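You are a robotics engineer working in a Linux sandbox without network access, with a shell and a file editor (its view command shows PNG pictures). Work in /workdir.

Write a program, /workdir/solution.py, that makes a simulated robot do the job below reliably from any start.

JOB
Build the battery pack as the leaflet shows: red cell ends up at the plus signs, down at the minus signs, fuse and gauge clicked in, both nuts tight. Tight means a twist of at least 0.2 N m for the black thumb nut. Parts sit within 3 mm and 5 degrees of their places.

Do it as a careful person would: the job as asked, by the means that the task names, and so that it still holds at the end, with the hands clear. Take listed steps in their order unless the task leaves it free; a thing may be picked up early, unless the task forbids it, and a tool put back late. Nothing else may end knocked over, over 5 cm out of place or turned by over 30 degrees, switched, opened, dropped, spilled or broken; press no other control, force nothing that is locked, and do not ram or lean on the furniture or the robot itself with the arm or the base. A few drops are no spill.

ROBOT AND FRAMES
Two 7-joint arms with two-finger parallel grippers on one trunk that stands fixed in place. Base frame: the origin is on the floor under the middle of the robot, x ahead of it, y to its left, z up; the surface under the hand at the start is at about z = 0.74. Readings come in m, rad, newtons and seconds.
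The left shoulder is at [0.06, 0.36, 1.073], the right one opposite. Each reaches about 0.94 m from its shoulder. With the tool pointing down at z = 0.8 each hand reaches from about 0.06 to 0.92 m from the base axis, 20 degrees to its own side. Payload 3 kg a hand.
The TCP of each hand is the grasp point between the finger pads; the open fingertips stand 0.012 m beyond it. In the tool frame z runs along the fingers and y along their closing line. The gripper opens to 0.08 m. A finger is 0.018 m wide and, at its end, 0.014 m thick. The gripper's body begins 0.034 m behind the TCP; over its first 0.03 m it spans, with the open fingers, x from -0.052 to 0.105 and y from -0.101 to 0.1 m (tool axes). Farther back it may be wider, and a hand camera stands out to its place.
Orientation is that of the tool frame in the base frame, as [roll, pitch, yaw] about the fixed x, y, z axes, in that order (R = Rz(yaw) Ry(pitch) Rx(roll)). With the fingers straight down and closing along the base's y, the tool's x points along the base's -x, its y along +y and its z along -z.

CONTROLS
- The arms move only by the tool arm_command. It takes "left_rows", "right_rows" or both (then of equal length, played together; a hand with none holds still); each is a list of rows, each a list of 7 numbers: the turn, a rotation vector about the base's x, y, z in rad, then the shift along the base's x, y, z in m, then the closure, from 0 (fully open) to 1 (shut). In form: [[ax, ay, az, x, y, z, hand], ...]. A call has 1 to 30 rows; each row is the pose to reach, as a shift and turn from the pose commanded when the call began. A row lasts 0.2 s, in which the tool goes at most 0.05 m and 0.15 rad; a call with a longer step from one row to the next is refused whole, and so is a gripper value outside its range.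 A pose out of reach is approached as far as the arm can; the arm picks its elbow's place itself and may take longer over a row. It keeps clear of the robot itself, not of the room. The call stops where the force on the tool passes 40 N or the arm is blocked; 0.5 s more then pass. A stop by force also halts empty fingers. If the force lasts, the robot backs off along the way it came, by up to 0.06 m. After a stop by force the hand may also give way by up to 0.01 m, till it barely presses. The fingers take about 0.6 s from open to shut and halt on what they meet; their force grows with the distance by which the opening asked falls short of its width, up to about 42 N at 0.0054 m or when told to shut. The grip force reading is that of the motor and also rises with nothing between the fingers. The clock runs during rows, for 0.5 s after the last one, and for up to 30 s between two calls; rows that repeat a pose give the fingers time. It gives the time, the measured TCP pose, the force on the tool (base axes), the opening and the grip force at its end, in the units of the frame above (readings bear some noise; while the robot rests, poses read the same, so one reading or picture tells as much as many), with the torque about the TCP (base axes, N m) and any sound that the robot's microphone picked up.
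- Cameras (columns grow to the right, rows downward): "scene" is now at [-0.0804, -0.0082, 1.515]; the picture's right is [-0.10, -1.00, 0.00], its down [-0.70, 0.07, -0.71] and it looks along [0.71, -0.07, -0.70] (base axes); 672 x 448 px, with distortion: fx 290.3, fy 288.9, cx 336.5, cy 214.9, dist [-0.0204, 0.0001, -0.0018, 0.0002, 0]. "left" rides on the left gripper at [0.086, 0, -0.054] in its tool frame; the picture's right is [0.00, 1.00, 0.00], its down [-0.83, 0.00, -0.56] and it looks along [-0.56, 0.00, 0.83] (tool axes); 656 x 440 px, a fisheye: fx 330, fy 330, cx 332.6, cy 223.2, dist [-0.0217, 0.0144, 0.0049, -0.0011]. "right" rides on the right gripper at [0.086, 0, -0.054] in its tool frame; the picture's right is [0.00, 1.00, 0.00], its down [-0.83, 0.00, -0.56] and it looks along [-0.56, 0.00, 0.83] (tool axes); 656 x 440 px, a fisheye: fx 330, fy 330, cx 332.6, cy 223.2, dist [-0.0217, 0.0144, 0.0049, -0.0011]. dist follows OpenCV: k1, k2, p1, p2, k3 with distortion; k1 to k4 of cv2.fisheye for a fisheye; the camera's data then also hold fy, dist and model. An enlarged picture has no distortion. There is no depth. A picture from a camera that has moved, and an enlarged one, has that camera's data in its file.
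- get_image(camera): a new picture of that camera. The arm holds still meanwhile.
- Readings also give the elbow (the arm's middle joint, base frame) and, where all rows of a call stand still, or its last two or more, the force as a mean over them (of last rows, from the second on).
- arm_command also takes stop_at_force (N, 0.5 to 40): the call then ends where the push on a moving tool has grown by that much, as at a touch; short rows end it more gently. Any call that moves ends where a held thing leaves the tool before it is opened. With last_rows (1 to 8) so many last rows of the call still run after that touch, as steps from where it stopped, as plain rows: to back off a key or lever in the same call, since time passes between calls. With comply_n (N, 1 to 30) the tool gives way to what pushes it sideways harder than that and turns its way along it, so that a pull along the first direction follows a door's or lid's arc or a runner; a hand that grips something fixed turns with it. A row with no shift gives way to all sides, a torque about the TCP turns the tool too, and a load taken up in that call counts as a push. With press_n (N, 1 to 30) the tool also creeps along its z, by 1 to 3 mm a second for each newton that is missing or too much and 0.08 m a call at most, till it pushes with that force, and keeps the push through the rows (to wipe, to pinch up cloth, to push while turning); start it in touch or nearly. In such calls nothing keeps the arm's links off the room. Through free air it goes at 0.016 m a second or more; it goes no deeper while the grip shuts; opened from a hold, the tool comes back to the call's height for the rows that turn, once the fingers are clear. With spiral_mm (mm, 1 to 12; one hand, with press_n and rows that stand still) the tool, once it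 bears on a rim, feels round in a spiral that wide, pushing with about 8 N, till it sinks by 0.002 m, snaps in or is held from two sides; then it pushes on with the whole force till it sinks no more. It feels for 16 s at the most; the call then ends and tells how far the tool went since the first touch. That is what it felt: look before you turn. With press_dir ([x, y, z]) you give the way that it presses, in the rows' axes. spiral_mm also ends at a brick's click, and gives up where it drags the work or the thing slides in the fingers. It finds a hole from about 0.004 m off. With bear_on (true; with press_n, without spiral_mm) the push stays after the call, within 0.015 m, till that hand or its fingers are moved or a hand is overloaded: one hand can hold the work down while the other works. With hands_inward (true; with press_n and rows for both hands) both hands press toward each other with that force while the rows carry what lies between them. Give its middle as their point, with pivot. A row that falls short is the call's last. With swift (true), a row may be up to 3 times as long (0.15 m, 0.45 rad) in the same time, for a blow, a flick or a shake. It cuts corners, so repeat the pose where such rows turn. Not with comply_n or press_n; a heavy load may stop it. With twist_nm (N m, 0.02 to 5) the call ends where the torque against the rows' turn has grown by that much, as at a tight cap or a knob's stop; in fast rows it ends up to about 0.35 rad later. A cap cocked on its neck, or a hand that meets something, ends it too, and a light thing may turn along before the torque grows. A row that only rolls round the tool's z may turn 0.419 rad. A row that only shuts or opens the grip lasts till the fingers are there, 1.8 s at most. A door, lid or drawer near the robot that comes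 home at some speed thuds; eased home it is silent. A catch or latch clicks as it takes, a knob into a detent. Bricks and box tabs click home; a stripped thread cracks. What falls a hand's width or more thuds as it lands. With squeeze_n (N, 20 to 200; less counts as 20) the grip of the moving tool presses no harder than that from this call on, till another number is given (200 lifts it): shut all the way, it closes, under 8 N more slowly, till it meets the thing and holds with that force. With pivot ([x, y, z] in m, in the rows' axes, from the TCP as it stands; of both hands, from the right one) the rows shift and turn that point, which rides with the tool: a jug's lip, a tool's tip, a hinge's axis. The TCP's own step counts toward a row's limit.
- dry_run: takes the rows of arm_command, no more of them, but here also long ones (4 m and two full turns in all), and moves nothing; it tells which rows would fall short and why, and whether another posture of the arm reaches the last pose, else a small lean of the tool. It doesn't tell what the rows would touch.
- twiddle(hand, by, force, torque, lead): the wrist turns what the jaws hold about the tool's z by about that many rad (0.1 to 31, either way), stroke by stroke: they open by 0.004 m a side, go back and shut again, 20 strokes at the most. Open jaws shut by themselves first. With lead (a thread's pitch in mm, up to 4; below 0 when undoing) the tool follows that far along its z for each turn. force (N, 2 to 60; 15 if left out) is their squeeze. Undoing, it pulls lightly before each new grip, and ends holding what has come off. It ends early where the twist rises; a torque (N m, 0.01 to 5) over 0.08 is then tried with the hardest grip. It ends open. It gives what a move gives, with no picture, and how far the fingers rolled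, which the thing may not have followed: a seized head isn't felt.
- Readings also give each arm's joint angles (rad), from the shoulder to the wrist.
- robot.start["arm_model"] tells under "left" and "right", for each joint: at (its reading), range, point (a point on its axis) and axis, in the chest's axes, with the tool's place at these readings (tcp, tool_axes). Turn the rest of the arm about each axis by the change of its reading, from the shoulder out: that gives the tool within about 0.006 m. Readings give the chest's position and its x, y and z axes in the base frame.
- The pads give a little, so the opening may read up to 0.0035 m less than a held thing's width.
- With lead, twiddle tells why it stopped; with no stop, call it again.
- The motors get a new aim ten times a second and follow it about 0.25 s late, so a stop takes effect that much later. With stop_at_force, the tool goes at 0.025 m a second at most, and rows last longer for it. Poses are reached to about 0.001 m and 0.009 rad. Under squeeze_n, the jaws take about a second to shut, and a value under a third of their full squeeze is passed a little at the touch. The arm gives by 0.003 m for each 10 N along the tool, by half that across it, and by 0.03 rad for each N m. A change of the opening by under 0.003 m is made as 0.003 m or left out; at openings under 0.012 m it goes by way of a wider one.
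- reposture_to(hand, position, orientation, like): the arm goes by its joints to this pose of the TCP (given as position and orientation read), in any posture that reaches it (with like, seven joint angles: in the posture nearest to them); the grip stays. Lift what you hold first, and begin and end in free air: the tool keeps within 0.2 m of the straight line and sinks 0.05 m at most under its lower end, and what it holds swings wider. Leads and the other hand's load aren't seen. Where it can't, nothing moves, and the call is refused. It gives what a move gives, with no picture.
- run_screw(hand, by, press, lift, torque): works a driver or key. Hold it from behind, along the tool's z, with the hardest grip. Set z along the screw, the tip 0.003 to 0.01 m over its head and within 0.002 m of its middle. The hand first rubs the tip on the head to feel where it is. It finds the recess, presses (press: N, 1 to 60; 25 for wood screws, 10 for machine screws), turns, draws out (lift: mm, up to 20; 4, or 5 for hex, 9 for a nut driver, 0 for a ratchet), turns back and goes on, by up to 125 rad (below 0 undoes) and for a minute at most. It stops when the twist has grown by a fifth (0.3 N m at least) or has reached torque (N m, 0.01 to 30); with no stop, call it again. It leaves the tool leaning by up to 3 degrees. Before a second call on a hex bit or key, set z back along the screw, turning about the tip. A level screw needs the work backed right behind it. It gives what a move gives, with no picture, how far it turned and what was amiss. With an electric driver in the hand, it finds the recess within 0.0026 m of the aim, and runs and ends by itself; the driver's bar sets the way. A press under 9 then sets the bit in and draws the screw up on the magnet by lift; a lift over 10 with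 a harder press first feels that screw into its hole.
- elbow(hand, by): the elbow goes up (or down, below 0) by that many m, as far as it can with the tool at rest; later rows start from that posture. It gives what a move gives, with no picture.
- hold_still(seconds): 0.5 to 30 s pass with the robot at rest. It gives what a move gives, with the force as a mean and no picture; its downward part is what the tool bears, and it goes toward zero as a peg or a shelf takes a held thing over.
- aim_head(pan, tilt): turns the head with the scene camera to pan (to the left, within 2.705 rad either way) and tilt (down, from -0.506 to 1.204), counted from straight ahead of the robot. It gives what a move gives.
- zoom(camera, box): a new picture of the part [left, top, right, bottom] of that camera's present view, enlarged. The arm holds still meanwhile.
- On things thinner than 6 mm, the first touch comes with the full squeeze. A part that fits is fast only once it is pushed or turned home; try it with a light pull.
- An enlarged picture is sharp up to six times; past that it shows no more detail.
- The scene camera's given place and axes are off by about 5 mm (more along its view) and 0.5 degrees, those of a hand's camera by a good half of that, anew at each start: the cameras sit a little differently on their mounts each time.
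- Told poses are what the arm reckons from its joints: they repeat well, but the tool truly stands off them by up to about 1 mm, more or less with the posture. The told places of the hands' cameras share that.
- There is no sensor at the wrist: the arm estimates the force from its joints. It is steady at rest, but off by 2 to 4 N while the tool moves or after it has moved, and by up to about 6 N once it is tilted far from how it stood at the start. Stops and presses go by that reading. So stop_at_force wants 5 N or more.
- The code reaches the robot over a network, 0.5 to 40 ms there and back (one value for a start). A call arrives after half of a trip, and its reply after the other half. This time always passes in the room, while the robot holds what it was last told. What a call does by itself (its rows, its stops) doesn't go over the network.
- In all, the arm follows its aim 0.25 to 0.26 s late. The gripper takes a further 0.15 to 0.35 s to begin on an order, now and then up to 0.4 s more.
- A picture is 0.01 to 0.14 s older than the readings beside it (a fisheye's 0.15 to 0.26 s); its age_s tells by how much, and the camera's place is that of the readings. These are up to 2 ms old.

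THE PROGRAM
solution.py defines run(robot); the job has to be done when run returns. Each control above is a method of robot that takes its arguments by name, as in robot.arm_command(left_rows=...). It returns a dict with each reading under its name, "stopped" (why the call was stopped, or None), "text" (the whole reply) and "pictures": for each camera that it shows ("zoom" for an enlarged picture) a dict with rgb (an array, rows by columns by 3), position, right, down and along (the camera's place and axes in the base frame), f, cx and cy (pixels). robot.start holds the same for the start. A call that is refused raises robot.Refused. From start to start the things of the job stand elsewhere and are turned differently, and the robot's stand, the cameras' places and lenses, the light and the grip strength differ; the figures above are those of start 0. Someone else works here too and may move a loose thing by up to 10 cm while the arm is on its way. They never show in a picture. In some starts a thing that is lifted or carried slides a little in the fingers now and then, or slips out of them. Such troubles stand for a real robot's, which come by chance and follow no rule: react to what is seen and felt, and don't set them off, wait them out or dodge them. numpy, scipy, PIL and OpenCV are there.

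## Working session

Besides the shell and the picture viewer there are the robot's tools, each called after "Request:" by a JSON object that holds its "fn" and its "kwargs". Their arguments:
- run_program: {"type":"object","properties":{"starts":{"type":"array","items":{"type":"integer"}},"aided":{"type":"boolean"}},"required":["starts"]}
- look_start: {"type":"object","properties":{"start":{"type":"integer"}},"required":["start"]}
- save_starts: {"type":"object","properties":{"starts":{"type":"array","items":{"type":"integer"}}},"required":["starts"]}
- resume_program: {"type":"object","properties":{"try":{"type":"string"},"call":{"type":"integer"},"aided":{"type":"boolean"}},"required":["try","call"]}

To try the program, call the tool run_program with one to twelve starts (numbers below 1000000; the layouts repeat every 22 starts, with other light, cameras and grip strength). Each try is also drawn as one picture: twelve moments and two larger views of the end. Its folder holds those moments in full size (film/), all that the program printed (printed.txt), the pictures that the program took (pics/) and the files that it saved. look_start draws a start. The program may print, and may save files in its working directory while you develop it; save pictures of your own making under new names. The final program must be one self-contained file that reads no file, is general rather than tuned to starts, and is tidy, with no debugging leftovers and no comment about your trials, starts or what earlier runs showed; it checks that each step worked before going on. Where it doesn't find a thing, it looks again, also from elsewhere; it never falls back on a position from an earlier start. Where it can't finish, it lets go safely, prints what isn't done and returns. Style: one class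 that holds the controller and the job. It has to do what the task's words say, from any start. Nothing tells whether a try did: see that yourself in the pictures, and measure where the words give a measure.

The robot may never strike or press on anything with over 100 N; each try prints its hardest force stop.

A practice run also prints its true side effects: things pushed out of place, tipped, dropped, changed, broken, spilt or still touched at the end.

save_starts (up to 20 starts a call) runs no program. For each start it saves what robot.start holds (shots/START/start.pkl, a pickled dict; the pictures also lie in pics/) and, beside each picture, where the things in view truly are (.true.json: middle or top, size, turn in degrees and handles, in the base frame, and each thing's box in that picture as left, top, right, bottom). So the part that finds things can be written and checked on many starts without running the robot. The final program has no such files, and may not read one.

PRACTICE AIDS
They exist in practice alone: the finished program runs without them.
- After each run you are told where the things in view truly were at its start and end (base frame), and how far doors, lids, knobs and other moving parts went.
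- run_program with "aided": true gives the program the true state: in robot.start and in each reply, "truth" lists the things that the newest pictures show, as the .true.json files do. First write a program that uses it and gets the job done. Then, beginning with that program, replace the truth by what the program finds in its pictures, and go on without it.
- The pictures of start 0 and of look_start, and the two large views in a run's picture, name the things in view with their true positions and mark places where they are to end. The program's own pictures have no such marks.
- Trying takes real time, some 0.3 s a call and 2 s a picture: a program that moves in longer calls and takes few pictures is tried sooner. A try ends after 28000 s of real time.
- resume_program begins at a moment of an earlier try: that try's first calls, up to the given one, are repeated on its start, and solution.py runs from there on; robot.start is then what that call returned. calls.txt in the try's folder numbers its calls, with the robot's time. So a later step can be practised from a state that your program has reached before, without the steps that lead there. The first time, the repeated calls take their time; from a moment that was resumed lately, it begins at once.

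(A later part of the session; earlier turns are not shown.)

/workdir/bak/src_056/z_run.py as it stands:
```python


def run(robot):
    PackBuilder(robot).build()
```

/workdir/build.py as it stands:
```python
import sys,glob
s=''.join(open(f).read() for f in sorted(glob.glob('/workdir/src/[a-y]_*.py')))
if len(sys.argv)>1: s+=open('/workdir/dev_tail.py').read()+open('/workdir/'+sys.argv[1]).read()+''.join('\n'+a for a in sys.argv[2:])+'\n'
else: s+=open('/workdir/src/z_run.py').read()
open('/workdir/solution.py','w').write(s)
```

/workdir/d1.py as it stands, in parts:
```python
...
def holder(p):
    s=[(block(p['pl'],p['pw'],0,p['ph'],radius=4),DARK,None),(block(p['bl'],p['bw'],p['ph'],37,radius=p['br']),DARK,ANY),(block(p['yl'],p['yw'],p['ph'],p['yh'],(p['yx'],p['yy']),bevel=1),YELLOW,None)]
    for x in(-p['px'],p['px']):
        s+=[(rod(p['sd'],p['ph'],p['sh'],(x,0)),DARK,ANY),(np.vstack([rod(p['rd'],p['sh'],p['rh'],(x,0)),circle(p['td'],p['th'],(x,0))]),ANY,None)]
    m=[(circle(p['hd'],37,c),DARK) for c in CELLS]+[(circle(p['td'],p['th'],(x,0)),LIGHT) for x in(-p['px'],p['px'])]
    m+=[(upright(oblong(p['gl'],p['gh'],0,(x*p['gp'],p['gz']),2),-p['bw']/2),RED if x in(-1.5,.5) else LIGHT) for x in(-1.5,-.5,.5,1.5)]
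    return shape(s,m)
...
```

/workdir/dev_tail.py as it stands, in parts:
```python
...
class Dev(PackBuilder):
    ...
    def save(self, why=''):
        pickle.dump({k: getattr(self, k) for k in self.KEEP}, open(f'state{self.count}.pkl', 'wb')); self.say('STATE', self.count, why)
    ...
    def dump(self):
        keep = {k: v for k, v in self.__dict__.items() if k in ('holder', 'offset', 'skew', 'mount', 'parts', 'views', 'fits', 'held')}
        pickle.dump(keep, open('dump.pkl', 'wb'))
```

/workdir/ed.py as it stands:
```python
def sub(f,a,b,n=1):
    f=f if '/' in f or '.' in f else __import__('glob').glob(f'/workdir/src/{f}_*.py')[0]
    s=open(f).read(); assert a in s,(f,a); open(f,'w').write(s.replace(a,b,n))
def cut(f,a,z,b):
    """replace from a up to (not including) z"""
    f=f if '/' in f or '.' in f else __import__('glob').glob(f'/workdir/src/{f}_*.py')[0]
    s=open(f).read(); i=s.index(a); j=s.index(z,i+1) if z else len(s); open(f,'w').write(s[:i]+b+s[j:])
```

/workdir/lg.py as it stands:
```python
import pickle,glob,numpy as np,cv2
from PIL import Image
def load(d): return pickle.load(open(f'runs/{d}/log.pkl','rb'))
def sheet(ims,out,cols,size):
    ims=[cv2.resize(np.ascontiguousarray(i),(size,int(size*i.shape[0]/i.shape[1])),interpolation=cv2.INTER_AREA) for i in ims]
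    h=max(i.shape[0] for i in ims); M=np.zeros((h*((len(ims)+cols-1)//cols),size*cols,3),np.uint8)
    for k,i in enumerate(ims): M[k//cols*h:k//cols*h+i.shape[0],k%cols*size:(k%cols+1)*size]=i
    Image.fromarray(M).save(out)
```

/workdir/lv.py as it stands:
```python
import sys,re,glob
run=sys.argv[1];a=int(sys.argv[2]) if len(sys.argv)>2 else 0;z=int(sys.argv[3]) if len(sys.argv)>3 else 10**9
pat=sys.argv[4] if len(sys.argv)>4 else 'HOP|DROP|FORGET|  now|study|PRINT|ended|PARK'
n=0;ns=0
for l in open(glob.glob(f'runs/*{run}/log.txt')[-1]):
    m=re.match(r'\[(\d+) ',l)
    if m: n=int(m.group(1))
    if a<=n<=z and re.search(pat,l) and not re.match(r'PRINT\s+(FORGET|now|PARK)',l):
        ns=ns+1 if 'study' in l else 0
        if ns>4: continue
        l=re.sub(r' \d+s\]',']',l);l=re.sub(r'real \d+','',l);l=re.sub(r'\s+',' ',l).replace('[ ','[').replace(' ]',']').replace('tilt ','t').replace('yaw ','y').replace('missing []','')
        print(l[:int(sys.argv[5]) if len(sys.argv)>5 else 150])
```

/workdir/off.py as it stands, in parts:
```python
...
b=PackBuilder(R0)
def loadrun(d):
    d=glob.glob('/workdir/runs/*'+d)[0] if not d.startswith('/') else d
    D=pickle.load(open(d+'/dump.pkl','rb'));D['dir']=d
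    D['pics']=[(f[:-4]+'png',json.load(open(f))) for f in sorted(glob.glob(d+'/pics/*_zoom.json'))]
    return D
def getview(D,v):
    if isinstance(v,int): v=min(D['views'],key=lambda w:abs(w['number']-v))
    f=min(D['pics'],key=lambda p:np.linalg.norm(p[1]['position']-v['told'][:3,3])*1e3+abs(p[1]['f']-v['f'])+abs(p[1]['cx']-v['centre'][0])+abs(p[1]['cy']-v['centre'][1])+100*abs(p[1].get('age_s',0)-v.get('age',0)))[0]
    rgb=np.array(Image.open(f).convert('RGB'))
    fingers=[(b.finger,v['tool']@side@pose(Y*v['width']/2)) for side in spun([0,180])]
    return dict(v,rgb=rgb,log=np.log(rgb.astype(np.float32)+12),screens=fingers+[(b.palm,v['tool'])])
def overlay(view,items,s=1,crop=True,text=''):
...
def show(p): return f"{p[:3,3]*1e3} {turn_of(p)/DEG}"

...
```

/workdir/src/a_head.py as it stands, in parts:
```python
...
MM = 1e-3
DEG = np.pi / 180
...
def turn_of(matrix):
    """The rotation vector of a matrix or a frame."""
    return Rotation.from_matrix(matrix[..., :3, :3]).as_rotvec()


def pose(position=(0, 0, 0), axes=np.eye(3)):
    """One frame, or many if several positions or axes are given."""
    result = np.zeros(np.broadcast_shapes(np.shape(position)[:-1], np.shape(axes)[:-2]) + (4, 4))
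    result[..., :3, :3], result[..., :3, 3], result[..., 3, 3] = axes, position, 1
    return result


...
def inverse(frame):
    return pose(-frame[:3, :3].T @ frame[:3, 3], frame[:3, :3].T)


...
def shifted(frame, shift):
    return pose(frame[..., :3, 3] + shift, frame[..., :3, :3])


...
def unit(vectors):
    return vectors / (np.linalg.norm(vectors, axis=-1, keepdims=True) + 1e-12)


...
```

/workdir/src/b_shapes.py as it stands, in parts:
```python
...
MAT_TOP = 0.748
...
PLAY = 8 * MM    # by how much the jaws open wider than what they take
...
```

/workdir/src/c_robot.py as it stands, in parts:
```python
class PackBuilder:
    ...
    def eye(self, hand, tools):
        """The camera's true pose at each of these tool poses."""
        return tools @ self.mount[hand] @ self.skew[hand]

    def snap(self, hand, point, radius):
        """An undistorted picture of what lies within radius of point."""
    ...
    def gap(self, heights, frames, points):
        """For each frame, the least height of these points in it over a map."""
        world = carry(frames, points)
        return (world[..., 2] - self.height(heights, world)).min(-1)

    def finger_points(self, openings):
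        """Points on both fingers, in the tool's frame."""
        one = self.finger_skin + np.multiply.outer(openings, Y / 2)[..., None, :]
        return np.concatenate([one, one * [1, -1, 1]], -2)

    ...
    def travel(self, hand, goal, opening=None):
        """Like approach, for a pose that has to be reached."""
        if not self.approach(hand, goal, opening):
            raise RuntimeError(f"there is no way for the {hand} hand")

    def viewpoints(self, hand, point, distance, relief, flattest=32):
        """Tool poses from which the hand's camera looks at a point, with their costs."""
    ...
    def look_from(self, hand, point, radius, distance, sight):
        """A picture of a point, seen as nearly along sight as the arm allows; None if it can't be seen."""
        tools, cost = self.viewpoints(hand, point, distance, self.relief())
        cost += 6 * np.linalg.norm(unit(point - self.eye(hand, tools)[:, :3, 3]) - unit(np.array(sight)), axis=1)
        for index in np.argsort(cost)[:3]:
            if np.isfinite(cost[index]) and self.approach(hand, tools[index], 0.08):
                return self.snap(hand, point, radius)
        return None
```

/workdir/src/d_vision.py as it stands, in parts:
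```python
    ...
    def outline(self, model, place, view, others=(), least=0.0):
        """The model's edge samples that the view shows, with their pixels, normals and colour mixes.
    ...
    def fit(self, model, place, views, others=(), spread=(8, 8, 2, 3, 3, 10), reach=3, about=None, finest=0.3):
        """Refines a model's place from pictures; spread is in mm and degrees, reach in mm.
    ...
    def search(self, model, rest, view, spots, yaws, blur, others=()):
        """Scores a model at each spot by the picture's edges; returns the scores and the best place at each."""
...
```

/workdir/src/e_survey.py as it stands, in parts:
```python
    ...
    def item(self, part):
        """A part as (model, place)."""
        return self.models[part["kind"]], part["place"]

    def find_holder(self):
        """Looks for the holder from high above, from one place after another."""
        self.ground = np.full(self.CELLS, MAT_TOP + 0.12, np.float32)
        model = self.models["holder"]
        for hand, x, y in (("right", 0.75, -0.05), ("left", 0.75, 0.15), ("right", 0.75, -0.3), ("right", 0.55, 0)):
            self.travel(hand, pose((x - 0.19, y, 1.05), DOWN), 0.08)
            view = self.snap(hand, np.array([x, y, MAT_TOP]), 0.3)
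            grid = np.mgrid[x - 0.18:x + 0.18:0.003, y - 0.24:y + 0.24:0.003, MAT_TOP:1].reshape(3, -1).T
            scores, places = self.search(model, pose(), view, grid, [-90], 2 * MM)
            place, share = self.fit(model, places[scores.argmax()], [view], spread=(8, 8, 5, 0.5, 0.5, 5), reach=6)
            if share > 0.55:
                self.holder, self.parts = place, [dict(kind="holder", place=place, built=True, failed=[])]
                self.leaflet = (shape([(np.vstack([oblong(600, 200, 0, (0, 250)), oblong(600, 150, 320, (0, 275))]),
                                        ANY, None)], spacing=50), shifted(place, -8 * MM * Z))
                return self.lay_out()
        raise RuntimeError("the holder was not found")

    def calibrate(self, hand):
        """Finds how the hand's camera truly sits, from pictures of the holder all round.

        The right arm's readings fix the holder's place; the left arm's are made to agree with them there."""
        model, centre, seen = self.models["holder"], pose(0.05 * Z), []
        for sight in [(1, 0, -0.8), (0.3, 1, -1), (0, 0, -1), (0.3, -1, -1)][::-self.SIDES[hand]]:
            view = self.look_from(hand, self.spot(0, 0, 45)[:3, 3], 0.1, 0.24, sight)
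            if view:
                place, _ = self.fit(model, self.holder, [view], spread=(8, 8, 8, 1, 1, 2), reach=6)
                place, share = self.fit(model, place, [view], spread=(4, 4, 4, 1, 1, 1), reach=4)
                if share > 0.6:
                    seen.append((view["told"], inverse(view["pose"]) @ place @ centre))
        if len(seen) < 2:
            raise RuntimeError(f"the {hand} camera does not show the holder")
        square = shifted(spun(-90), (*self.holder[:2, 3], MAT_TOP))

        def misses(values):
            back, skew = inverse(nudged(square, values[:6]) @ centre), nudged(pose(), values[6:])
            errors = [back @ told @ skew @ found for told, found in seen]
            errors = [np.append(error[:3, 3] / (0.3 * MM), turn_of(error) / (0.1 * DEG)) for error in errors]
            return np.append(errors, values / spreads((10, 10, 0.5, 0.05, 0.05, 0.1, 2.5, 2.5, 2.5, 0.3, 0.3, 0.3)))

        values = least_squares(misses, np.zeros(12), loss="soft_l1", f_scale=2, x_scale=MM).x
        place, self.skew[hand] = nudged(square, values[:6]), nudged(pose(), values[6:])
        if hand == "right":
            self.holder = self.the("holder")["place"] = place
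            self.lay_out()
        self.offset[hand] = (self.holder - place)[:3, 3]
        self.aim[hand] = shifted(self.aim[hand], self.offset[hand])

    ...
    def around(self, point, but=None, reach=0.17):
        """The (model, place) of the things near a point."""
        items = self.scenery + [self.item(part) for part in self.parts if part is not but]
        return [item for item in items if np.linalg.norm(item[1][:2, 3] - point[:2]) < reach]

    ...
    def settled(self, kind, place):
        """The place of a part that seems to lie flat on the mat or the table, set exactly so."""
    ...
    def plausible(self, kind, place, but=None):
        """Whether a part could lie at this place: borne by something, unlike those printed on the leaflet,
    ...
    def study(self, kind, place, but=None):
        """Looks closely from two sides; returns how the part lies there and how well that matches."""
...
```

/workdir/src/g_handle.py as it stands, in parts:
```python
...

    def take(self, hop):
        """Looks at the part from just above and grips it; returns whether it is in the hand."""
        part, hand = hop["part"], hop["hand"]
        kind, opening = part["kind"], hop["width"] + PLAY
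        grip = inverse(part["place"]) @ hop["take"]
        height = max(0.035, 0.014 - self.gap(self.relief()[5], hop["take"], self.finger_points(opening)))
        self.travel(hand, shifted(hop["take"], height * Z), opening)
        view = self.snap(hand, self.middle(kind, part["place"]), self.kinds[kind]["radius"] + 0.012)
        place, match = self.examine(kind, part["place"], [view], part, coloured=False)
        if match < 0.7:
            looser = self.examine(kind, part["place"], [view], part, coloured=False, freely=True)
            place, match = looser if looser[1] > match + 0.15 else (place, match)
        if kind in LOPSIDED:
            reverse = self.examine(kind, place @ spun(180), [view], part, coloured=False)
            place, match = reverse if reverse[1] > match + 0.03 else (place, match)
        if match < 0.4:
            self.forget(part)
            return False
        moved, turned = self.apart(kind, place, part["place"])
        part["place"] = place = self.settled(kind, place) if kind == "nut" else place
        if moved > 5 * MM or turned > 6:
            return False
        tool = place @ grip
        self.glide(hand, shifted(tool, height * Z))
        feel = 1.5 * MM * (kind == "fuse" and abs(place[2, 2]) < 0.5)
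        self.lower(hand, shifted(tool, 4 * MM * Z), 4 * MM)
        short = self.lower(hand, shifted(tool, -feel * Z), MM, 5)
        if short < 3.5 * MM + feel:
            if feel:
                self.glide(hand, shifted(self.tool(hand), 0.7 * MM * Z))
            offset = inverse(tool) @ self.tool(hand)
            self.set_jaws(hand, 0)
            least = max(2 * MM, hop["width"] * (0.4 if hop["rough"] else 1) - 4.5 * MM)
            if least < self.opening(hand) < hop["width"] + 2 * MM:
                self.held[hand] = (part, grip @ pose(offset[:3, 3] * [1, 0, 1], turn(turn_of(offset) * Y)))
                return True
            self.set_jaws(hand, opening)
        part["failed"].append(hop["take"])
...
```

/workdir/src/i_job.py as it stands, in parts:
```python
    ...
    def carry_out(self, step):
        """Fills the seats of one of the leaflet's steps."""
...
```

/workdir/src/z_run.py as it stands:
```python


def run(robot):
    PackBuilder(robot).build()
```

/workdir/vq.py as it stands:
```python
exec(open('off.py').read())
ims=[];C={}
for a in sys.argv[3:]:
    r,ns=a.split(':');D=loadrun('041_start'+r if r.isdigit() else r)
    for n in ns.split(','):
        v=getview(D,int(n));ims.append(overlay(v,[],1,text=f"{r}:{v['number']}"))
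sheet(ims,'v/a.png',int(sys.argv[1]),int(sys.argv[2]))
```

```bash
cd /workdir; export OMP_NUM_THREADS=1; cat > c1.py <<'E'
exec(open('off.py').read())
ims=[]
for run in sys.argv[1:]:
    D=loadrun(run);print(run,show(D['holder']));m=b.models['holder']
    for n in range(5):
        v=getview(D,D['views'][n]);v['pose']=v['told']
        p,s=b.fit(m,D['holder'],[v],spread=(8,8,8,1,1,2),reach=6);p,s2=b.fit(m,p,[v],spread=(4,4,4,1,1,1),reach=4)
        print(n,round(s,2),round(s2,2),show(p));ims.append(cv2.resize(overlay(v,[(m,p)],crop=n==0,text=f'{run} {s2:.2f}'),(380,380)))
cv2.imwrite('v/a.png',np.vstack([np.hstack(ims[k:k+5]) for k in range(0,len(ims),5)])[...,::-1])
E
python c1.py 056_start56 056_start57
```

```text
056_start56 [668.18   0.72 753.33] [ -0.04   0.   -90.09]
0 0.86 0.86 [668.13   0.7  753.38] [ -0.07   0.01 -90.1 ]
1 0.91 0.91 [666.85   1.57 750.52] [  0.02   0.06 -89.97]
2 0.17 0.17 [668.26   4.38 747.37] [  0.79   1.63 -89.96]
3 0.15 0.21 [664.74  -3.3  756.12] [ -0.03  -0.62 -89.98]
4 0.18 0.19 [673.45  -3.58 749.85] [  0.    -4.49 -91.03]
056_start57 [ 732.72 -103.14  744.15] [ -0.13   0.05 -90.12]
0 0.88 0.88 [ 732.72 -103.16  744.13] [ -0.17   0.06 -90.14]
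1 0.89 0.89 [ 733.64 -101.98  747.98] [ -0.1   -0.16 -90.11]
2 0.17 0.2 [ 728.54 -110.67  755.13] [  1.53  -0.31 -89.18]
3 0.07 0.09 [ 736.52 -107.63  741.4 ] [  1.58  -2.   -91.56]
4 0.16 0.19 [ 730.69 -112.51  740.37] [ -4.09   0.44 -91.08]
```

View /workdir/v/a.png

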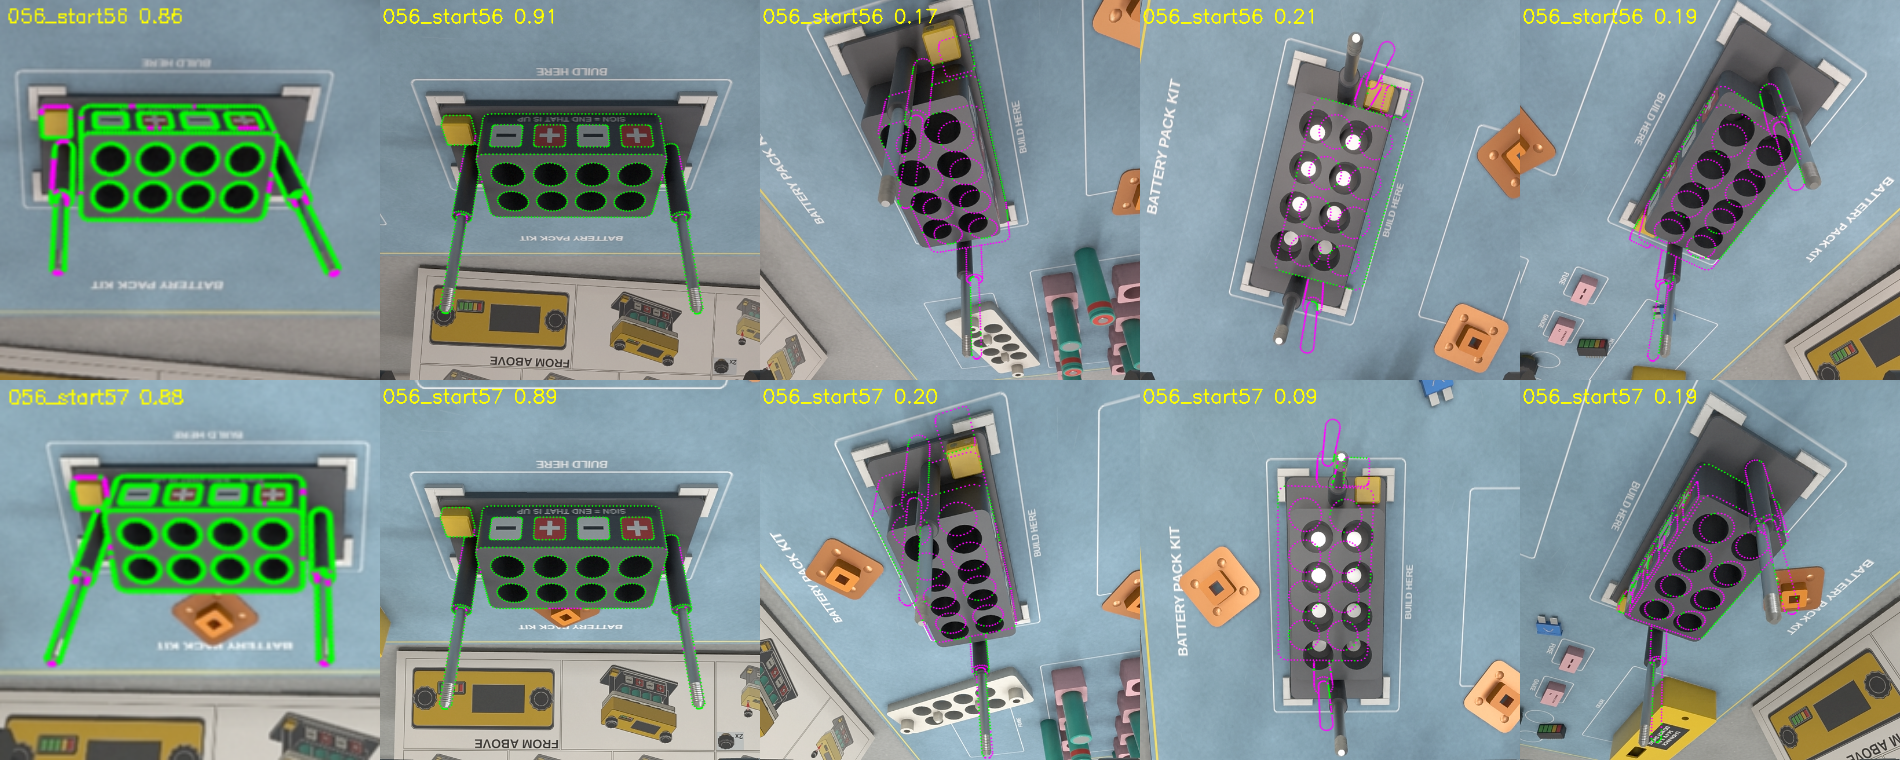

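```bash
cd /workdir; export OMP_NUM_THREADS=1; python - <<'E'
from ed import *
sub('e','''    def find_holder(self):
        """Looks for the holder from high above, from one place after another."""
        self.ground = np.full(self.CELLS, MAT_TOP + 0.12, np.float32)
        model = self.models["holder"]
''','''    def sight_holder(self, view, x, y, reach):
        """Where a picture shows the holder, within reach of (x, y), and how well that matches."""
        model = self.models["holder"]
        grid = np.mgrid[x - reach:x + reach:0.003, y - reach:y + reach:0.003, MAT_TOP:1].reshape(3, -1).T
        scores, places = self.search(model, pose(), view, grid, [-90], 2 * MM)
        place, _ = self.fit(model, places[scores.argmax()], [view], spread=(8, 8, 8, 1, 1, 2), reach=6)
        return self.fit(model, place, [view], spread=(4, 4, 4, 1, 1, 1), reach=4)

    def find_holder(self):
        """Looks for the holder from high above, from one place after another."""
        self.ground = np.full(self.CELLS, MAT_TOP + 0.12, np.float32)
''')
sub('e','''            view = self.snap(hand, np.array([x, y, MAT_TOP]), 0.3)
            grid = np.mgrid[x - 0.18:x + 0.18:0.003, y - 0.24:y + 0.24:0.003, MAT_TOP:1].reshape(3, -1).T
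            scores, places = self.search(model, pose(), view, grid, [-90], 2 * MM)
            place, share = self.fit(model, places[scores.argmax()], [view], spread=(8, 8, 5, 0.5, 0.5, 5), reach=6)
''','''            place, share = self.sight_holder(self.snap(hand, np.array([x, y, MAT_TOP]), 0.3), x, y, 0.21)
''')
sub('e','''        model, centre, seen = self.models["holder"], pose(0.05 * Z), []
''','''        centre, seen = pose(0.05 * Z), []
''')
sub('e','''            if view:
                place, _ = self.fit(model, self.holder, [view], spread=(8, 8, 8, 1, 1, 2), reach=6)
                place, share = self.fit(model, place, [view], spread=(4, 4, 4, 1, 1, 1), reach=4)
                if share > 0.6:
                    seen.append((view["told"], inverse(view["pose"]) @ place @ centre))
''','''            place, share = self.sight_holder(view, *self.holder[:2, 3], 0.04) if view else (None, 0)
            if share > 0.6:
                seen.append((view["told"], inverse(view["pose"]) @ place @ centre))
''')
E
cat > c2.py <<'E'
exec(open('off.py').read())
m=b.models['holder']
for run in sorted(glob.glob('/workdir/runs/05[2456]_start*'))[int(sys.argv[1])::2]:
    D=loadrun(run);V=[getview(D,v) for v in D['views'][:1]+[v for v in D['views'][1:] if v['hand']=='right'][:4]+[v for v in D['views'][1:] if v['hand']=='left'][:4]]
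    for v in V: v['pose']=v['told']
    H,s=b.sight_holder(V[0],.75,-.05,.21);old=[];new=[];dev=[]
    for v in V[1:]:
        h=H if v['hand']=='right' else D['holder']
        p,_=b.fit(m,h,[v],spread=(8,8,8,1,1,2),reach=6);old.append(b.fit(m,p,[v],spread=(4,4,4,1,1,1),reach=4)[1])
        p,s2=b.sight_holder(v,*h[:2,3],.04);new.append(s2);dev.append(np.linalg.norm((p-h)[:3,3])*1e3)
    print(run[14:],f'{s:.2f}','oldfail',sum(np.array(old)<.6),'new min',round(min(new),2),'dev',round(max(dev),1),'skew',*[round(np.linalg.norm(D['skew'][h][:3,3])*1e3,1) for h in b.SIDES],*[round(np.linalg.norm(turn_of(D['skew'][h]))/DEG,2) for h in b.SIDES],flush=True)
E
(timeout 550 python c2.py 0 > m0.txt & timeout 550 python c2.py 1 > m1.txt; wait); cat m0.txt m1.txt | sort
```

```text
052_start11 0.88 oldfail 0 new min 0.8 dev 4.1 skew 2.8 2.1 0.28 0.23
052_start12 0.88 oldfail 0 new min 0.74 dev 6.3 skew 4.4 4.1 0.31 0.26
052_start13 0.79 oldfail 0 new min 0.69 dev 6.3 skew 5.2 4.1 0.27 0.14
052_start14 0.83 oldfail 1 new min 0.78 dev 8.1 skew 2.4 3.0 0.3 0.59
052_start15 0.85 oldfail 0 new min 0.71 dev 6.1 skew 5.2 3.2 0.21 0.16
052_start16 0.84 oldfail 1 new min 0.71 dev 8.0 skew 5.6 2.3 0.1 0.36
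052_start17 0.88 oldfail 1 new min 0.75 dev 10.6 skew 5.6 4.8 0.29 0.21
052_start18 0.81 oldfail 1 new min 0.8 dev 7.1 skew 2.9 5.5 0.19 0.23
052_start19 0.86 oldfail 1 new min 0.82 dev 7.1 skew 3.2 2.9 0.58 0.09
052_start20 0.85 oldfail 0 new min 0.73 dev 9.7 skew 9.4 4.6 0.25 0.39
052_start21 0.77 oldfail 0 new min 0.68 dev 5.1 skew 3.3 5.6 0.15 0.41
054_start33 0.80 oldfail 0 new min 0.81 dev 4.4 skew 3.6 2.3 0.2 0.16
054_start34 0.86 oldfail 1 new min 0.72 dev 6.4 skew 5.1 5.4 0.2 0.19
054_start35 0.85 oldfail 0 new min 0.76 dev 6.0 skew 3.9 1.7 0.2 0.6
054_start36 0.83 oldfail 4 new min 0.74 dev 12.2 skew 8.1 6.4 0.23 0.17
054_start37 0.85 oldfail 0 new min 0.77 dev 4.7 skew 3.2 3.3 0.33 0.34
054_start38 0.73 oldfail 1 new min 0.66 dev 8.4 skew 2.3 8.2 0.24 0.27
054_start39 0.85 oldfail 0 new min 0.79 dev 6.1 skew 3.1 7.0 0.3 0.21
054_start40 0.84 oldfail 2 new min 0.78 dev 10.6 skew 5.8 9.9 0.29 0.26
054_start41 0.83 oldfail 0 new min 0.7 dev 4.7 skew 3.1 3.8 0.47 0.26
054_start42 0.86 oldfail 0 new min 0.73 dev 6.3 skew 5.5 3.6 0.2 0.21
054_start43 0.88 oldfail 2 new min 0.77 dev 9.6 skew 4.9 7.5 0.26 0.19
055_start88 0.80 oldfail 0 new min 0.79 dev 5.0 skew 3.4 2.8 0.21 0.29
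055_start89 0.74 oldfail 1 new min 0.69 dev 8.0 skew 6.0 5.6 0.23 0.13
055_start90 0.89 oldfail 0 new min 0.8 dev 7.7 skew 6.5 5.0 0.1 0.14
055_start91 0.87 oldfail 1 new min 0.79 dev 6.5 skew 2.0 6.4 0.08 0.44
055_start92 0.86 oldfail 0 new min 0.82 dev 4.1 skew 1.9 3.0 0.18 0.23
055_start93 0.77 oldfail 0 new min 0.67 dev 3.5 skew 1.4 3.2 0.21 0.25
055_start94 0.89 oldfail 2 new min 0.74 dev 8.4 skew 1.6 5.6 0.17 0.31
055_start95 0.75 oldfail 0 new min 0.72 dev 5.3 skew 1.8 6.7 0.06 0.18
055_start96 0.85 oldfail 0 new min 0.75 dev 4.5 skew 4.0 2.4 0.23 0.27
055_start97 0.81 oldfail 0 new min 0.8 dev 6.1 skew 3.2 2.1 0.24 0.29
055_start98 0.85 oldfail 0 new min 0.78 dev 3.6 skew 2.5 2.6 0.18 0.38
056_start55 0.90 oldfail 0 new min 0.75 dev 5.2 skew 3.7 4.3 0.31 0.06
056_start56 0.86 oldfail 3 new min 0.74 dev 9.6 skew 0.0 0.0 0.0 0.0
056_start57 0.88 oldfail 3 new min 0.74 dev 11.0 skew 0.0 0.0 0.0 0.0
056_start58 0.84 oldfail 1 new min 0.71 dev 7.2 skew 5.3 4.1 0.3 0.27
056_start59 0.83 oldfail 0 new min 0.81 dev 8.1 skew 4.7 1.5 0.3 0.11
056_start60 0.82 oldfail 0 new min 0.79 dev 5.6 skew 4.0 4.0 0.29 0.19
056_start61 0.84 oldfail 0 new min 0.77 dev 6.1 skew 1.5 5.3 0.41 0.21
056_start62 0.85 oldfail 0 new min 0.77 dev 3.0 skew 1.8 0.5 0.14 0.26
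056_start63 0.88 oldfail 0 new min 0.82 dev 5.3 skew 3.6 5.6 0.36 0.22
056_start64 0.88 oldfail 0 new min 0.74 dev 5.0 skew 3.9 1.0 0.26 0.22
056_start65 0.83 oldfail 0 new min 0.7 dev 4.6 skew 3.6 2.6 0.2 0.12
056_start91 0.87 oldfail 2 new min 0.81 dev 6.6 skew 1.6 6.9 0.07 0.47
```

```bash
cd /workdir; python lv.py 056_start58 200 350 '' 190 | grep -v "^\[[0-9]*\] *\(lower\|jaws\|STATE\|route\)" | head -90
```

```text
[201] locate v 201 0.88 [13.2 -12.7 38.4] t0.1 y74.8 off 1.41 
[201] ended [13.2 -12.7 38.4] t0.1 y74.8 built 
[201] HOP cell left goal cost 0.00 lean 0 0 from [-281.5 -62.8 32.5] t0.1 y90.0 
[204] fit cell v 204 0.84 moved [-0.5 -0.4 0.] [-0. -0. -0.] 
[210] grip cell v 210 best 0.82 n 1 moved [-0. 0.3 0.2] [0.4 -0.2 -0.4] 
[210] fit holder v 210 0.77 moved [0. 0.2 0.1] [0. -0. 0.] 
[215] locate v 215 0.89 [11.8 12.4 38.5] t0.2 y60.6 off 0.49 
[215] ended [11.8 12.4 38.5] t0.2 y60.6 built 
[215] HOP cell left goal cost 0.03 lean 7 7 from [-226.9 -63.6 32.5] t0.0 y-0.0 
[217] fit cell v 217 0.85 moved [0.3 -0.2 -0.] [-0. -0. -0.] 
[222] reply: the held thing left the tool {} 
[222] stoptext stopped in row 3 (left hand): the held thing left the tool; the commanded pose is now the measured one 
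PRINT the cell slipped out of the fingers 
[226] locate v 226 0.04 [-227.4 -61.6 106.6] t0.8 y-0.3 off 1.24 
[226] FORGET cell [-227.4 -62.8 106.5] t0.5 y-0.3 
[228] now cell [-226.9 -62.7 32.5] t0.1 y90.0  
[228] ended [-227.4 -62.8 106.5] t0.5 y-0.3 
[228] HOP cell left goal cost 0.03 lean 7 7 from [-226.9 -62.7 32.5] t0.1 y90.0 
[230] fit cell v 230 0.84 moved [-0.5 0.4 -0.] [0. -0. -0.] 
[236] grip cell v 236 best 0.76 n 1 moved [-0. 0.3 0.3] [0. -0.1 0.1] 
[236] fit holder v 236 0.81 moved [-0.5 0.2 -0.3] [-0.1 -0. -0.5] 
[241] locate v 241 0.88 [-36.2 12.4 38.4] t0.2 y30.3 off 0.46 
[241] ended [-36.2 12.4 38.4] t0.2 y30.3 built 
[241] HOP cell left goal cost 0.04 lean 7 7 from [-371.8 -179.7 32.5] t0.1 y90.0 
[243] fit cell v 243 0.79 moved [-0.2 -0. -0.] [-0. -0. -0.] 
[249] grip cell v 249 best 0.84 n 1 moved [-0.1 0.2 0.5] [0. 0. -0.2] 
[249] fit holder v 249 0.75 moved [-0.3 -0.1 -0.1] [-0.1 0.1 -0.] 
[254] locate v 254 0.89 [-36.2 -12.1 38.3] t0.1 y-45.3 off 0.22 
[254] ended [-36.2 -12.1 38.3] t0.1 y-45.3 built 
[254] HOP cell left goal cost 0.00 lean 0 0 from [-173.1 -62.8 32.] t0.1 y90.0 
[256] fit cell v 256 0.69 moved [-0.5 -0.4 0.] [-0. -0. 0.] 
[256] fit cell v 256 0.74 moved [-0.2 -0.7 0.1] [-0.8 -0.7 -0.] 
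[262] grip cell v 262 best 0.74 n 1 moved [0.3 0.5 -0.1] [-0.3 -0.1 0.1] 
[262] fit holder v 262 0.78 moved [0.1 0. 0.2] [-0. -0. 0.] 
[267] locate v 267 0.90 [-11.5 -12.1 38.3] t0.4 y75.8 off 0.57 
[267] ended [-11.5 -12.1 38.3] t0.4 y75.8 built 
[267] HOP cell left goal cost 0.00 lean 0 0 from [-334.9 -63.3 32.] t0.1 y90.0 
[269] fit cell v 269 0.79 moved [0.1 0.1 -0.] [0. -0. 0.] 
[275] grip cell v 275 best 0.69 n 15 moved [-0.3 0.4 -0.4] [0.2 -0. -0.3] 
[275] fit holder v 275 0.63 moved [0.1 0.1 0.3] [-0. -0. 0.] 
[280] locate v 280 0.88 [-11.3 11.8 38.4] t0.3 y58.5 off 0.70 
[280] ended [-11.3 11.8 38.4] t0.3 y58.5 built 
[280] HOP cell left goal cost 0.02 lean 7 7 from [-226.7 -125.1 32.5] t0.0 y-0.0 
[282] fit cell v 282 0.76 moved [-0.2 0.3 -0.] [0. -0. -0.] 
[288] grip cell v 288 best 0.61 n 15 moved [0.1 0.5 0.4] [-0.2 -0. 0.2] 
[288] fit holder v 288 0.74 moved [-0.2 0.2 -0.1] [0. 0. 0.1] 
[293] locate v 293 0.93 [35.9 -12.1 38.5] t0.4 y-29.3 off 0.16 
[293] ended [35.9 -12.1 38.5] t0.4 y-29.3 built 
[293] HOP cell left goal cost 0.03 lean 7 7 from [-280.8 -125.6 32.] t0.1 y90.0 
[295] fit cell v 295 0.77 moved [0.7 -0. 0.] [0. -0. 0.] 
[301] grip cell v 301 best 0.69 n 15 moved [0.7 0.3 -0.2] [-0.2 0.3 0.3] 
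[301] fit holder v 301 0.71 moved [-0.1 0.2 0.2] [0.1 0.1 0.1] 
[306] locate v 306 0.93 [36.1 11.9 38.2] t0.5 y0.1 off 0.17 
[306] ended [36.1 11.9 38.2] t0.5 y0.1 built 
[306] HOP frame left goal cost 0.07 lean 7 7 from [-207.2 31.2 0.1] t0.1 y131.1 
[308] fit frame v 308 0.93 moved [-0.4 -0.1 -0.6] [0. -0.1 0.1] 
[313] reply: the held thing left the tool {} 
[313] stoptext stopped in row 4 (left hand): the held thing left the tool; the commanded pose is now the measured one 
PRINT the frame slipped out of the fingers 
[317] locate v 317 0.08 [-182.8 21.2 94.9] t2.6 y136.9 off 0.75 
[317] FORGET frame [-183.3 21.4 95.1] t0.2 y136.8 
[319] now frame [-206.5 36. -2.3] t1.8 y132.3  
[319] ended [-183.3 21.4 95.1] t0.2 y136.8 
[319] HOP frame left stage cost 4.27 lean 2 0 from [-206.5 36. -2.3] t1.8 y132.3 
[321] fit frame v 321 0.90 moved [-1.8 0.2 1.7] [0.2 1.7 -0.2] 
[327] grip frame v 327 best 0.86 n 1 moved [-0.4 -0. -0.4] [0.1 -0.2 0.2] 
[329] stoptext stopped in row 9 (left hand): the force on the tool changed by as much as was asked; the commanded pose now lies on the row's line, as far along as the tool got 
[332] locate v 332 0.91 [-239.7 50.1 0.] t0.1 y-119.9 off 0.26 
[332] ended [-239.7 50.1 0.1] t0.1 y-119.9 
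[332] HOP frame left goal cost 0.03 lean 7 7 from [-239.7 50.1 0.1] t0.1 y-119.9 
[334] fit frame v 334 0.93 moved [-0. 0. -0.5] [-0. -0.1 0.] 
[340] grip frame v 340 best 0.84 n 1 moved [0.5 0. -0.2] [0. 0.1 0.] 
[340] fit holder v 340 0.67 moved [-0.8 0.3 -0.1] [-0. -0.1 -0.1] 
[345] locate v 345 0.90 [-0.4 -0.4 59.6] t0.1 y179.7 off 0.57 
[345] ended [-0.4 -0.4 59.6] t0.1 y179.7 built 
[345] HOP link right goal cost 0.00 lean 0 0 from [66.9 -123.2 0.] t0.1 y114.2 
[348] fit link v 348 0.95 moved [-0.7 -0.4 -0.] [0. -0. 0.] 
```

```bash
cd /workdir; python lv.py 056_start58 350 372 '' 190 | grep -v "^\[[0-9]*\] *\(lower\|jaws\|STATE\|route\)" | head -40; python vq.py 3 520 056_start58:362,364,366
```

```text
[354] grip link v 354 best 0.81 n 1 moved [-0.4 0.3 0.4] [0.1 0.1 -0.] 
[354] fit frame v 354 0.88 moved [-0.6 -0.9 0.5] [0. -0.1 0.2] 
[359] locate v 359 0.95 [24.4 -0.9 71.] t0.1 y179.9 off 0.99 
[359] ended [24.4 -0.9 71.] t0.1 y179.9 built 
[359] HOP link left stage rough cost 8.05 lean 14 14 from [-31.8 57.2 0.] t0.1 y104.9 
[362] fit link v 362 0.00 moved [0. 0. 0.] [0. 0. 0.] 
[362] fit link v 362 0.00 moved [0. 0. 0.] [0. 0. 0.] 
[362] FORGET link [-31.8 57.2 0.] t0.1 y104.9 
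[364] now link [-31.7 55.1 0.] t0.1 y103.9  
[364] ended [-31.8 57.2 0.] t0.1 y104.9 
[364] HOP link left stage rough cost 7.91 lean 14 14 from [-31.7 55.1 0.] t0.1 y103.9 
[366] fit link v 366 0.00 moved [0. 0. 0.] [0. 0. 0.] 
[366] fit link v 366 0.00 moved [0. 0. 0.] [0. 0. 0.] 
[366] FORGET link [-31.7 55.1 0.] t0.1 y103.9 
[368] now link [-32.1 56.9 0.] t0.1 y105.2  
[368] ended [-31.7 55.1 0.] t0.1 y103.9 
[368] HOP link left goal cost 2.11 lean 7 7 from [-32.1 56.9 0.] t0.1 y105.2 
[370] fit link v 370 0.00 moved [0. 0. 0.] [0. 0. 0.] 
[370] fit link v 370 0.00 moved [0. 0. 0.] [0. 0. 0.] 
[370] FORGET link [-32.1 56.9 0.] t0.1 y105.2 
[372] now link [-31.4 55.4 0.] t0.1 y104.0  
[372] ended [-32.1 56.9 0.] t0.1 y105.2 
[372] HOP link left stage rough cost 7.95 lean 14 14 from [-31.4 55.4 0.] t0.1 y104.0 
```

View /workdir/v/a.png

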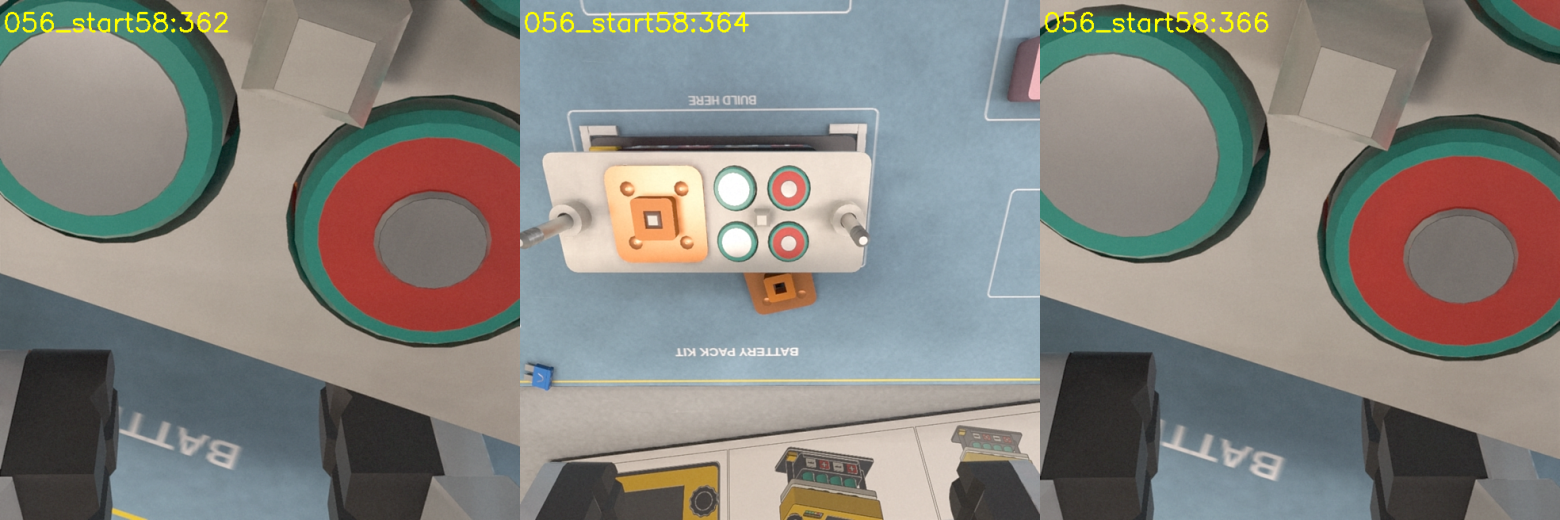

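```bash
cd /workdir; export OMP_NUM_THREADS=1; python - <<'E'
from ed import *
sub('e','''            if share > 0.6:
                seen.append''','''            if share > 0.5:
                seen.append''')
sub('c','''        """A picture of a point, seen as nearly along sight as the arm allows; None if it can't be seen."""
        tools, cost = self.viewpoints(hand, point, distance, self.relief())
        cost += 6 * np.linalg.norm(unit(point - self.eye(hand, tools)[:, :3, 3]) - unit(np.array(sight)), axis=1)
''','''        """A picture of a point, seen as nearly along sight as the arm and the things round it allow; None if the
        arm can't get there."""
        relief = self.relief()
        tools, cost = self.viewpoints(hand, point, distance, relief)
        sights = unit(point - self.eye(hand, tools)[:, :3, 3])
        rays = point - np.linspace(radius, distance, 25)[:, None, None] * sights
        cost += 6 * np.linalg.norm(sights - unit(np.array(sight)), axis=1)
        cost += sum(2 * (self.height(relief[reach], rays) > rays[..., 2]).any(0) for reach in (0, 5, 14))
''')
sub('g','''    def take(self, hop):
        """Looks at the part from just above and grips it; returns whether it is in the hand."""
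        part, hand = hop["part"], hop["hand"]
        kind, opening = part["kind"], hop["width"] + PLAY
        grip = inverse(part["place"]) @ hop["take"]
        height = max(0.035, 0.014 - self.gap(self.relief()[5], hop["take"], self.finger_points(opening)))
        self.travel(hand, shifted(hop["take"], height * Z), opening)
        view = self.snap(hand, self.middle(kind, part["place"]), self.kinds[kind]["radius"] + 0.012)
        place, match''','''    def inspect(self, part, hand, above, opening):
        """Takes a hand to a pose above a part; returns where the part is seen and how well that matches.

        A part that is hidden from there is looked at from elsewhere."""
        kind, middle = part["kind"], self.middle(part["kind"], part["place"])
        self.travel(hand, above, opening)
        view = self.snap(hand, middle, self.kinds[kind]["radius"] + 0.012)
        place, match''')
sub('g','''            place, match = reverse if reverse[1] > match + 0.03 else (place, match)
        if match < 0.4:
''','''            place, match = reverse if reverse[1] > match + 0.03 else (place, match)
        if match < 0.4 and self.outline(*self.item(part), view, self.around(middle, part))["seen"] < 0.5:
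            place, match = self.study(kind, part["place"], part)
            self.travel(hand, above, opening)
            return self.settled(kind, place), match * self.plausible(kind, place, part)
        return place, match

    def take(self, hop):
        """Looks at the part from just above and grips it; returns whether it is in the hand."""
        part, hand = hop["part"], hop["hand"]
        kind, opening = part["kind"], hop["width"] + PLAY
        grip = inverse(part["place"]) @ hop["take"]
        height = max(0.035, 0.014 - self.gap(self.relief()[5], hop["take"], self.finger_points(opening)))
        place, match = self.inspect(part, hand, shifted(hop["take"], height * Z), opening)
        if match < 0.4:
''')
E
cat > r1.py <<'E'
def run(robot):
    b = Dev(robot, '/workdir/runs/056_start58/state359.pkl')
    try: b.carry_out(4)
    except Exception: print(traceback.format_exc()[-1200:])
    b.save('end'); b.dump()
E
python build.py r1.py; python lv.py 056_start58 0 130 'HOP|FORGET|study|now' 150
```

```text
[49] study fuse [152.2 127.3 1.3] t89.4 y69.3 0.82 
[57] study gauge [70.9 -119.7 16.9] t12.2 y-64.7 0.19 
[67] study gauge [66.9 -127.7 10.5] t83.6 y117.3 0.21 
[77] study gauge [62.9 -120.6 9.9] t2.3 y-65.2 0.20 
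```

Request:
{"fn": "resume_program", "kwargs": {"try": "056_start58", "call": 359}}

```text
start 58: the program ran to its end; ended at 798 s after 45 calls; force stops 0; side effects: none; picture: runs/057_start58/film.png
truly, at the start (base frame, m): pack cell middle [0.546, 0.422, 0.78], turned -98.0 degrees; pack cell middle [0.6, 0.331, 0.78], turned -90.0 degrees; pack cell middle [0.6, 0.277, 0.78], turned -90.0 degrees; pack cell middle [0.576, 0.211, 0.78], turned 32.0 degrees; pack cell middle [0.662, 0.385, 0.78], turned -90.0 degrees; pack cell middle [0.662, 0.331, 0.78], turned -90.0 degrees; pack cell middle [0.662, 0.277, 0.78], turned -90.0 degrees; pack cell middle [0.662, 0.223, 0.78], turned -90.0 degrees; cell frame middle [0.756, 0.257, 0.758], turned 41.0 degrees; link plate middle [0.602, -0.017, 0.753], turned -66.0 degrees; link plate middle [0.811, 0.073, 0.753], turned 10.0 degrees; protection board middle [0.555, -0.202, 0.759], turned 121.0 degrees; pack hood middle [0.81, -0.27, 0.764], turned 125.0 degrees; pack fuse middle [0.853, -0.099, 0.751], turned 159.0 degrees; gauge module middle [0.611, -0.329, 0.754], turned -140.0 degrees; black thumb nut middle [0.688, -0.246, 0.756], turned -90.0 degrees
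truly, at the end (base frame, m): pack cell middle [0.713, 0.086, 0.786], turned 127.0 degrees; pack cell middle [0.737, 0.015, 0.786], turned -179.0 degrees; pack cell middle [0.713, 0.014, 0.786], turned -120.0 degrees; pack cell middle [0.713, 0.038, 0.786], turned 17.0 degrees; pack cell middle [0.737, 0.062, 0.786], turned -121.0 degrees; pack cell middle [0.737, 0.038, 0.786], turned -121.0 degrees; pack cell middle [0.737, 0.086, 0.786], turned -156.0 degrees; pack cell middle [0.713, 0.062, 0.786], turned -105.0 degrees; cell frame middle [0.725, 0.05, 0.818], turned 90.0 degrees; link plate middle [0.724, 0.027, 0.824], turned 0.0 degrees; link plate middle [0.725, 0.074, 0.824], turned -91.0 degrees; protection board middle [0.555, -0.202, 0.759], turned 121.0 degrees; pack hood middle [0.81, -0.27, 0.764], turned 125.0 degrees; pack fuse middle [0.853, -0.099, 0.751], turned 159.0 degrees; gauge module middle [0.611, -0.329, 0.754], turned -140.0 degrees; black thumb nut middle [0.688, -0.246, 0.756], turned -90.0 degrees
```

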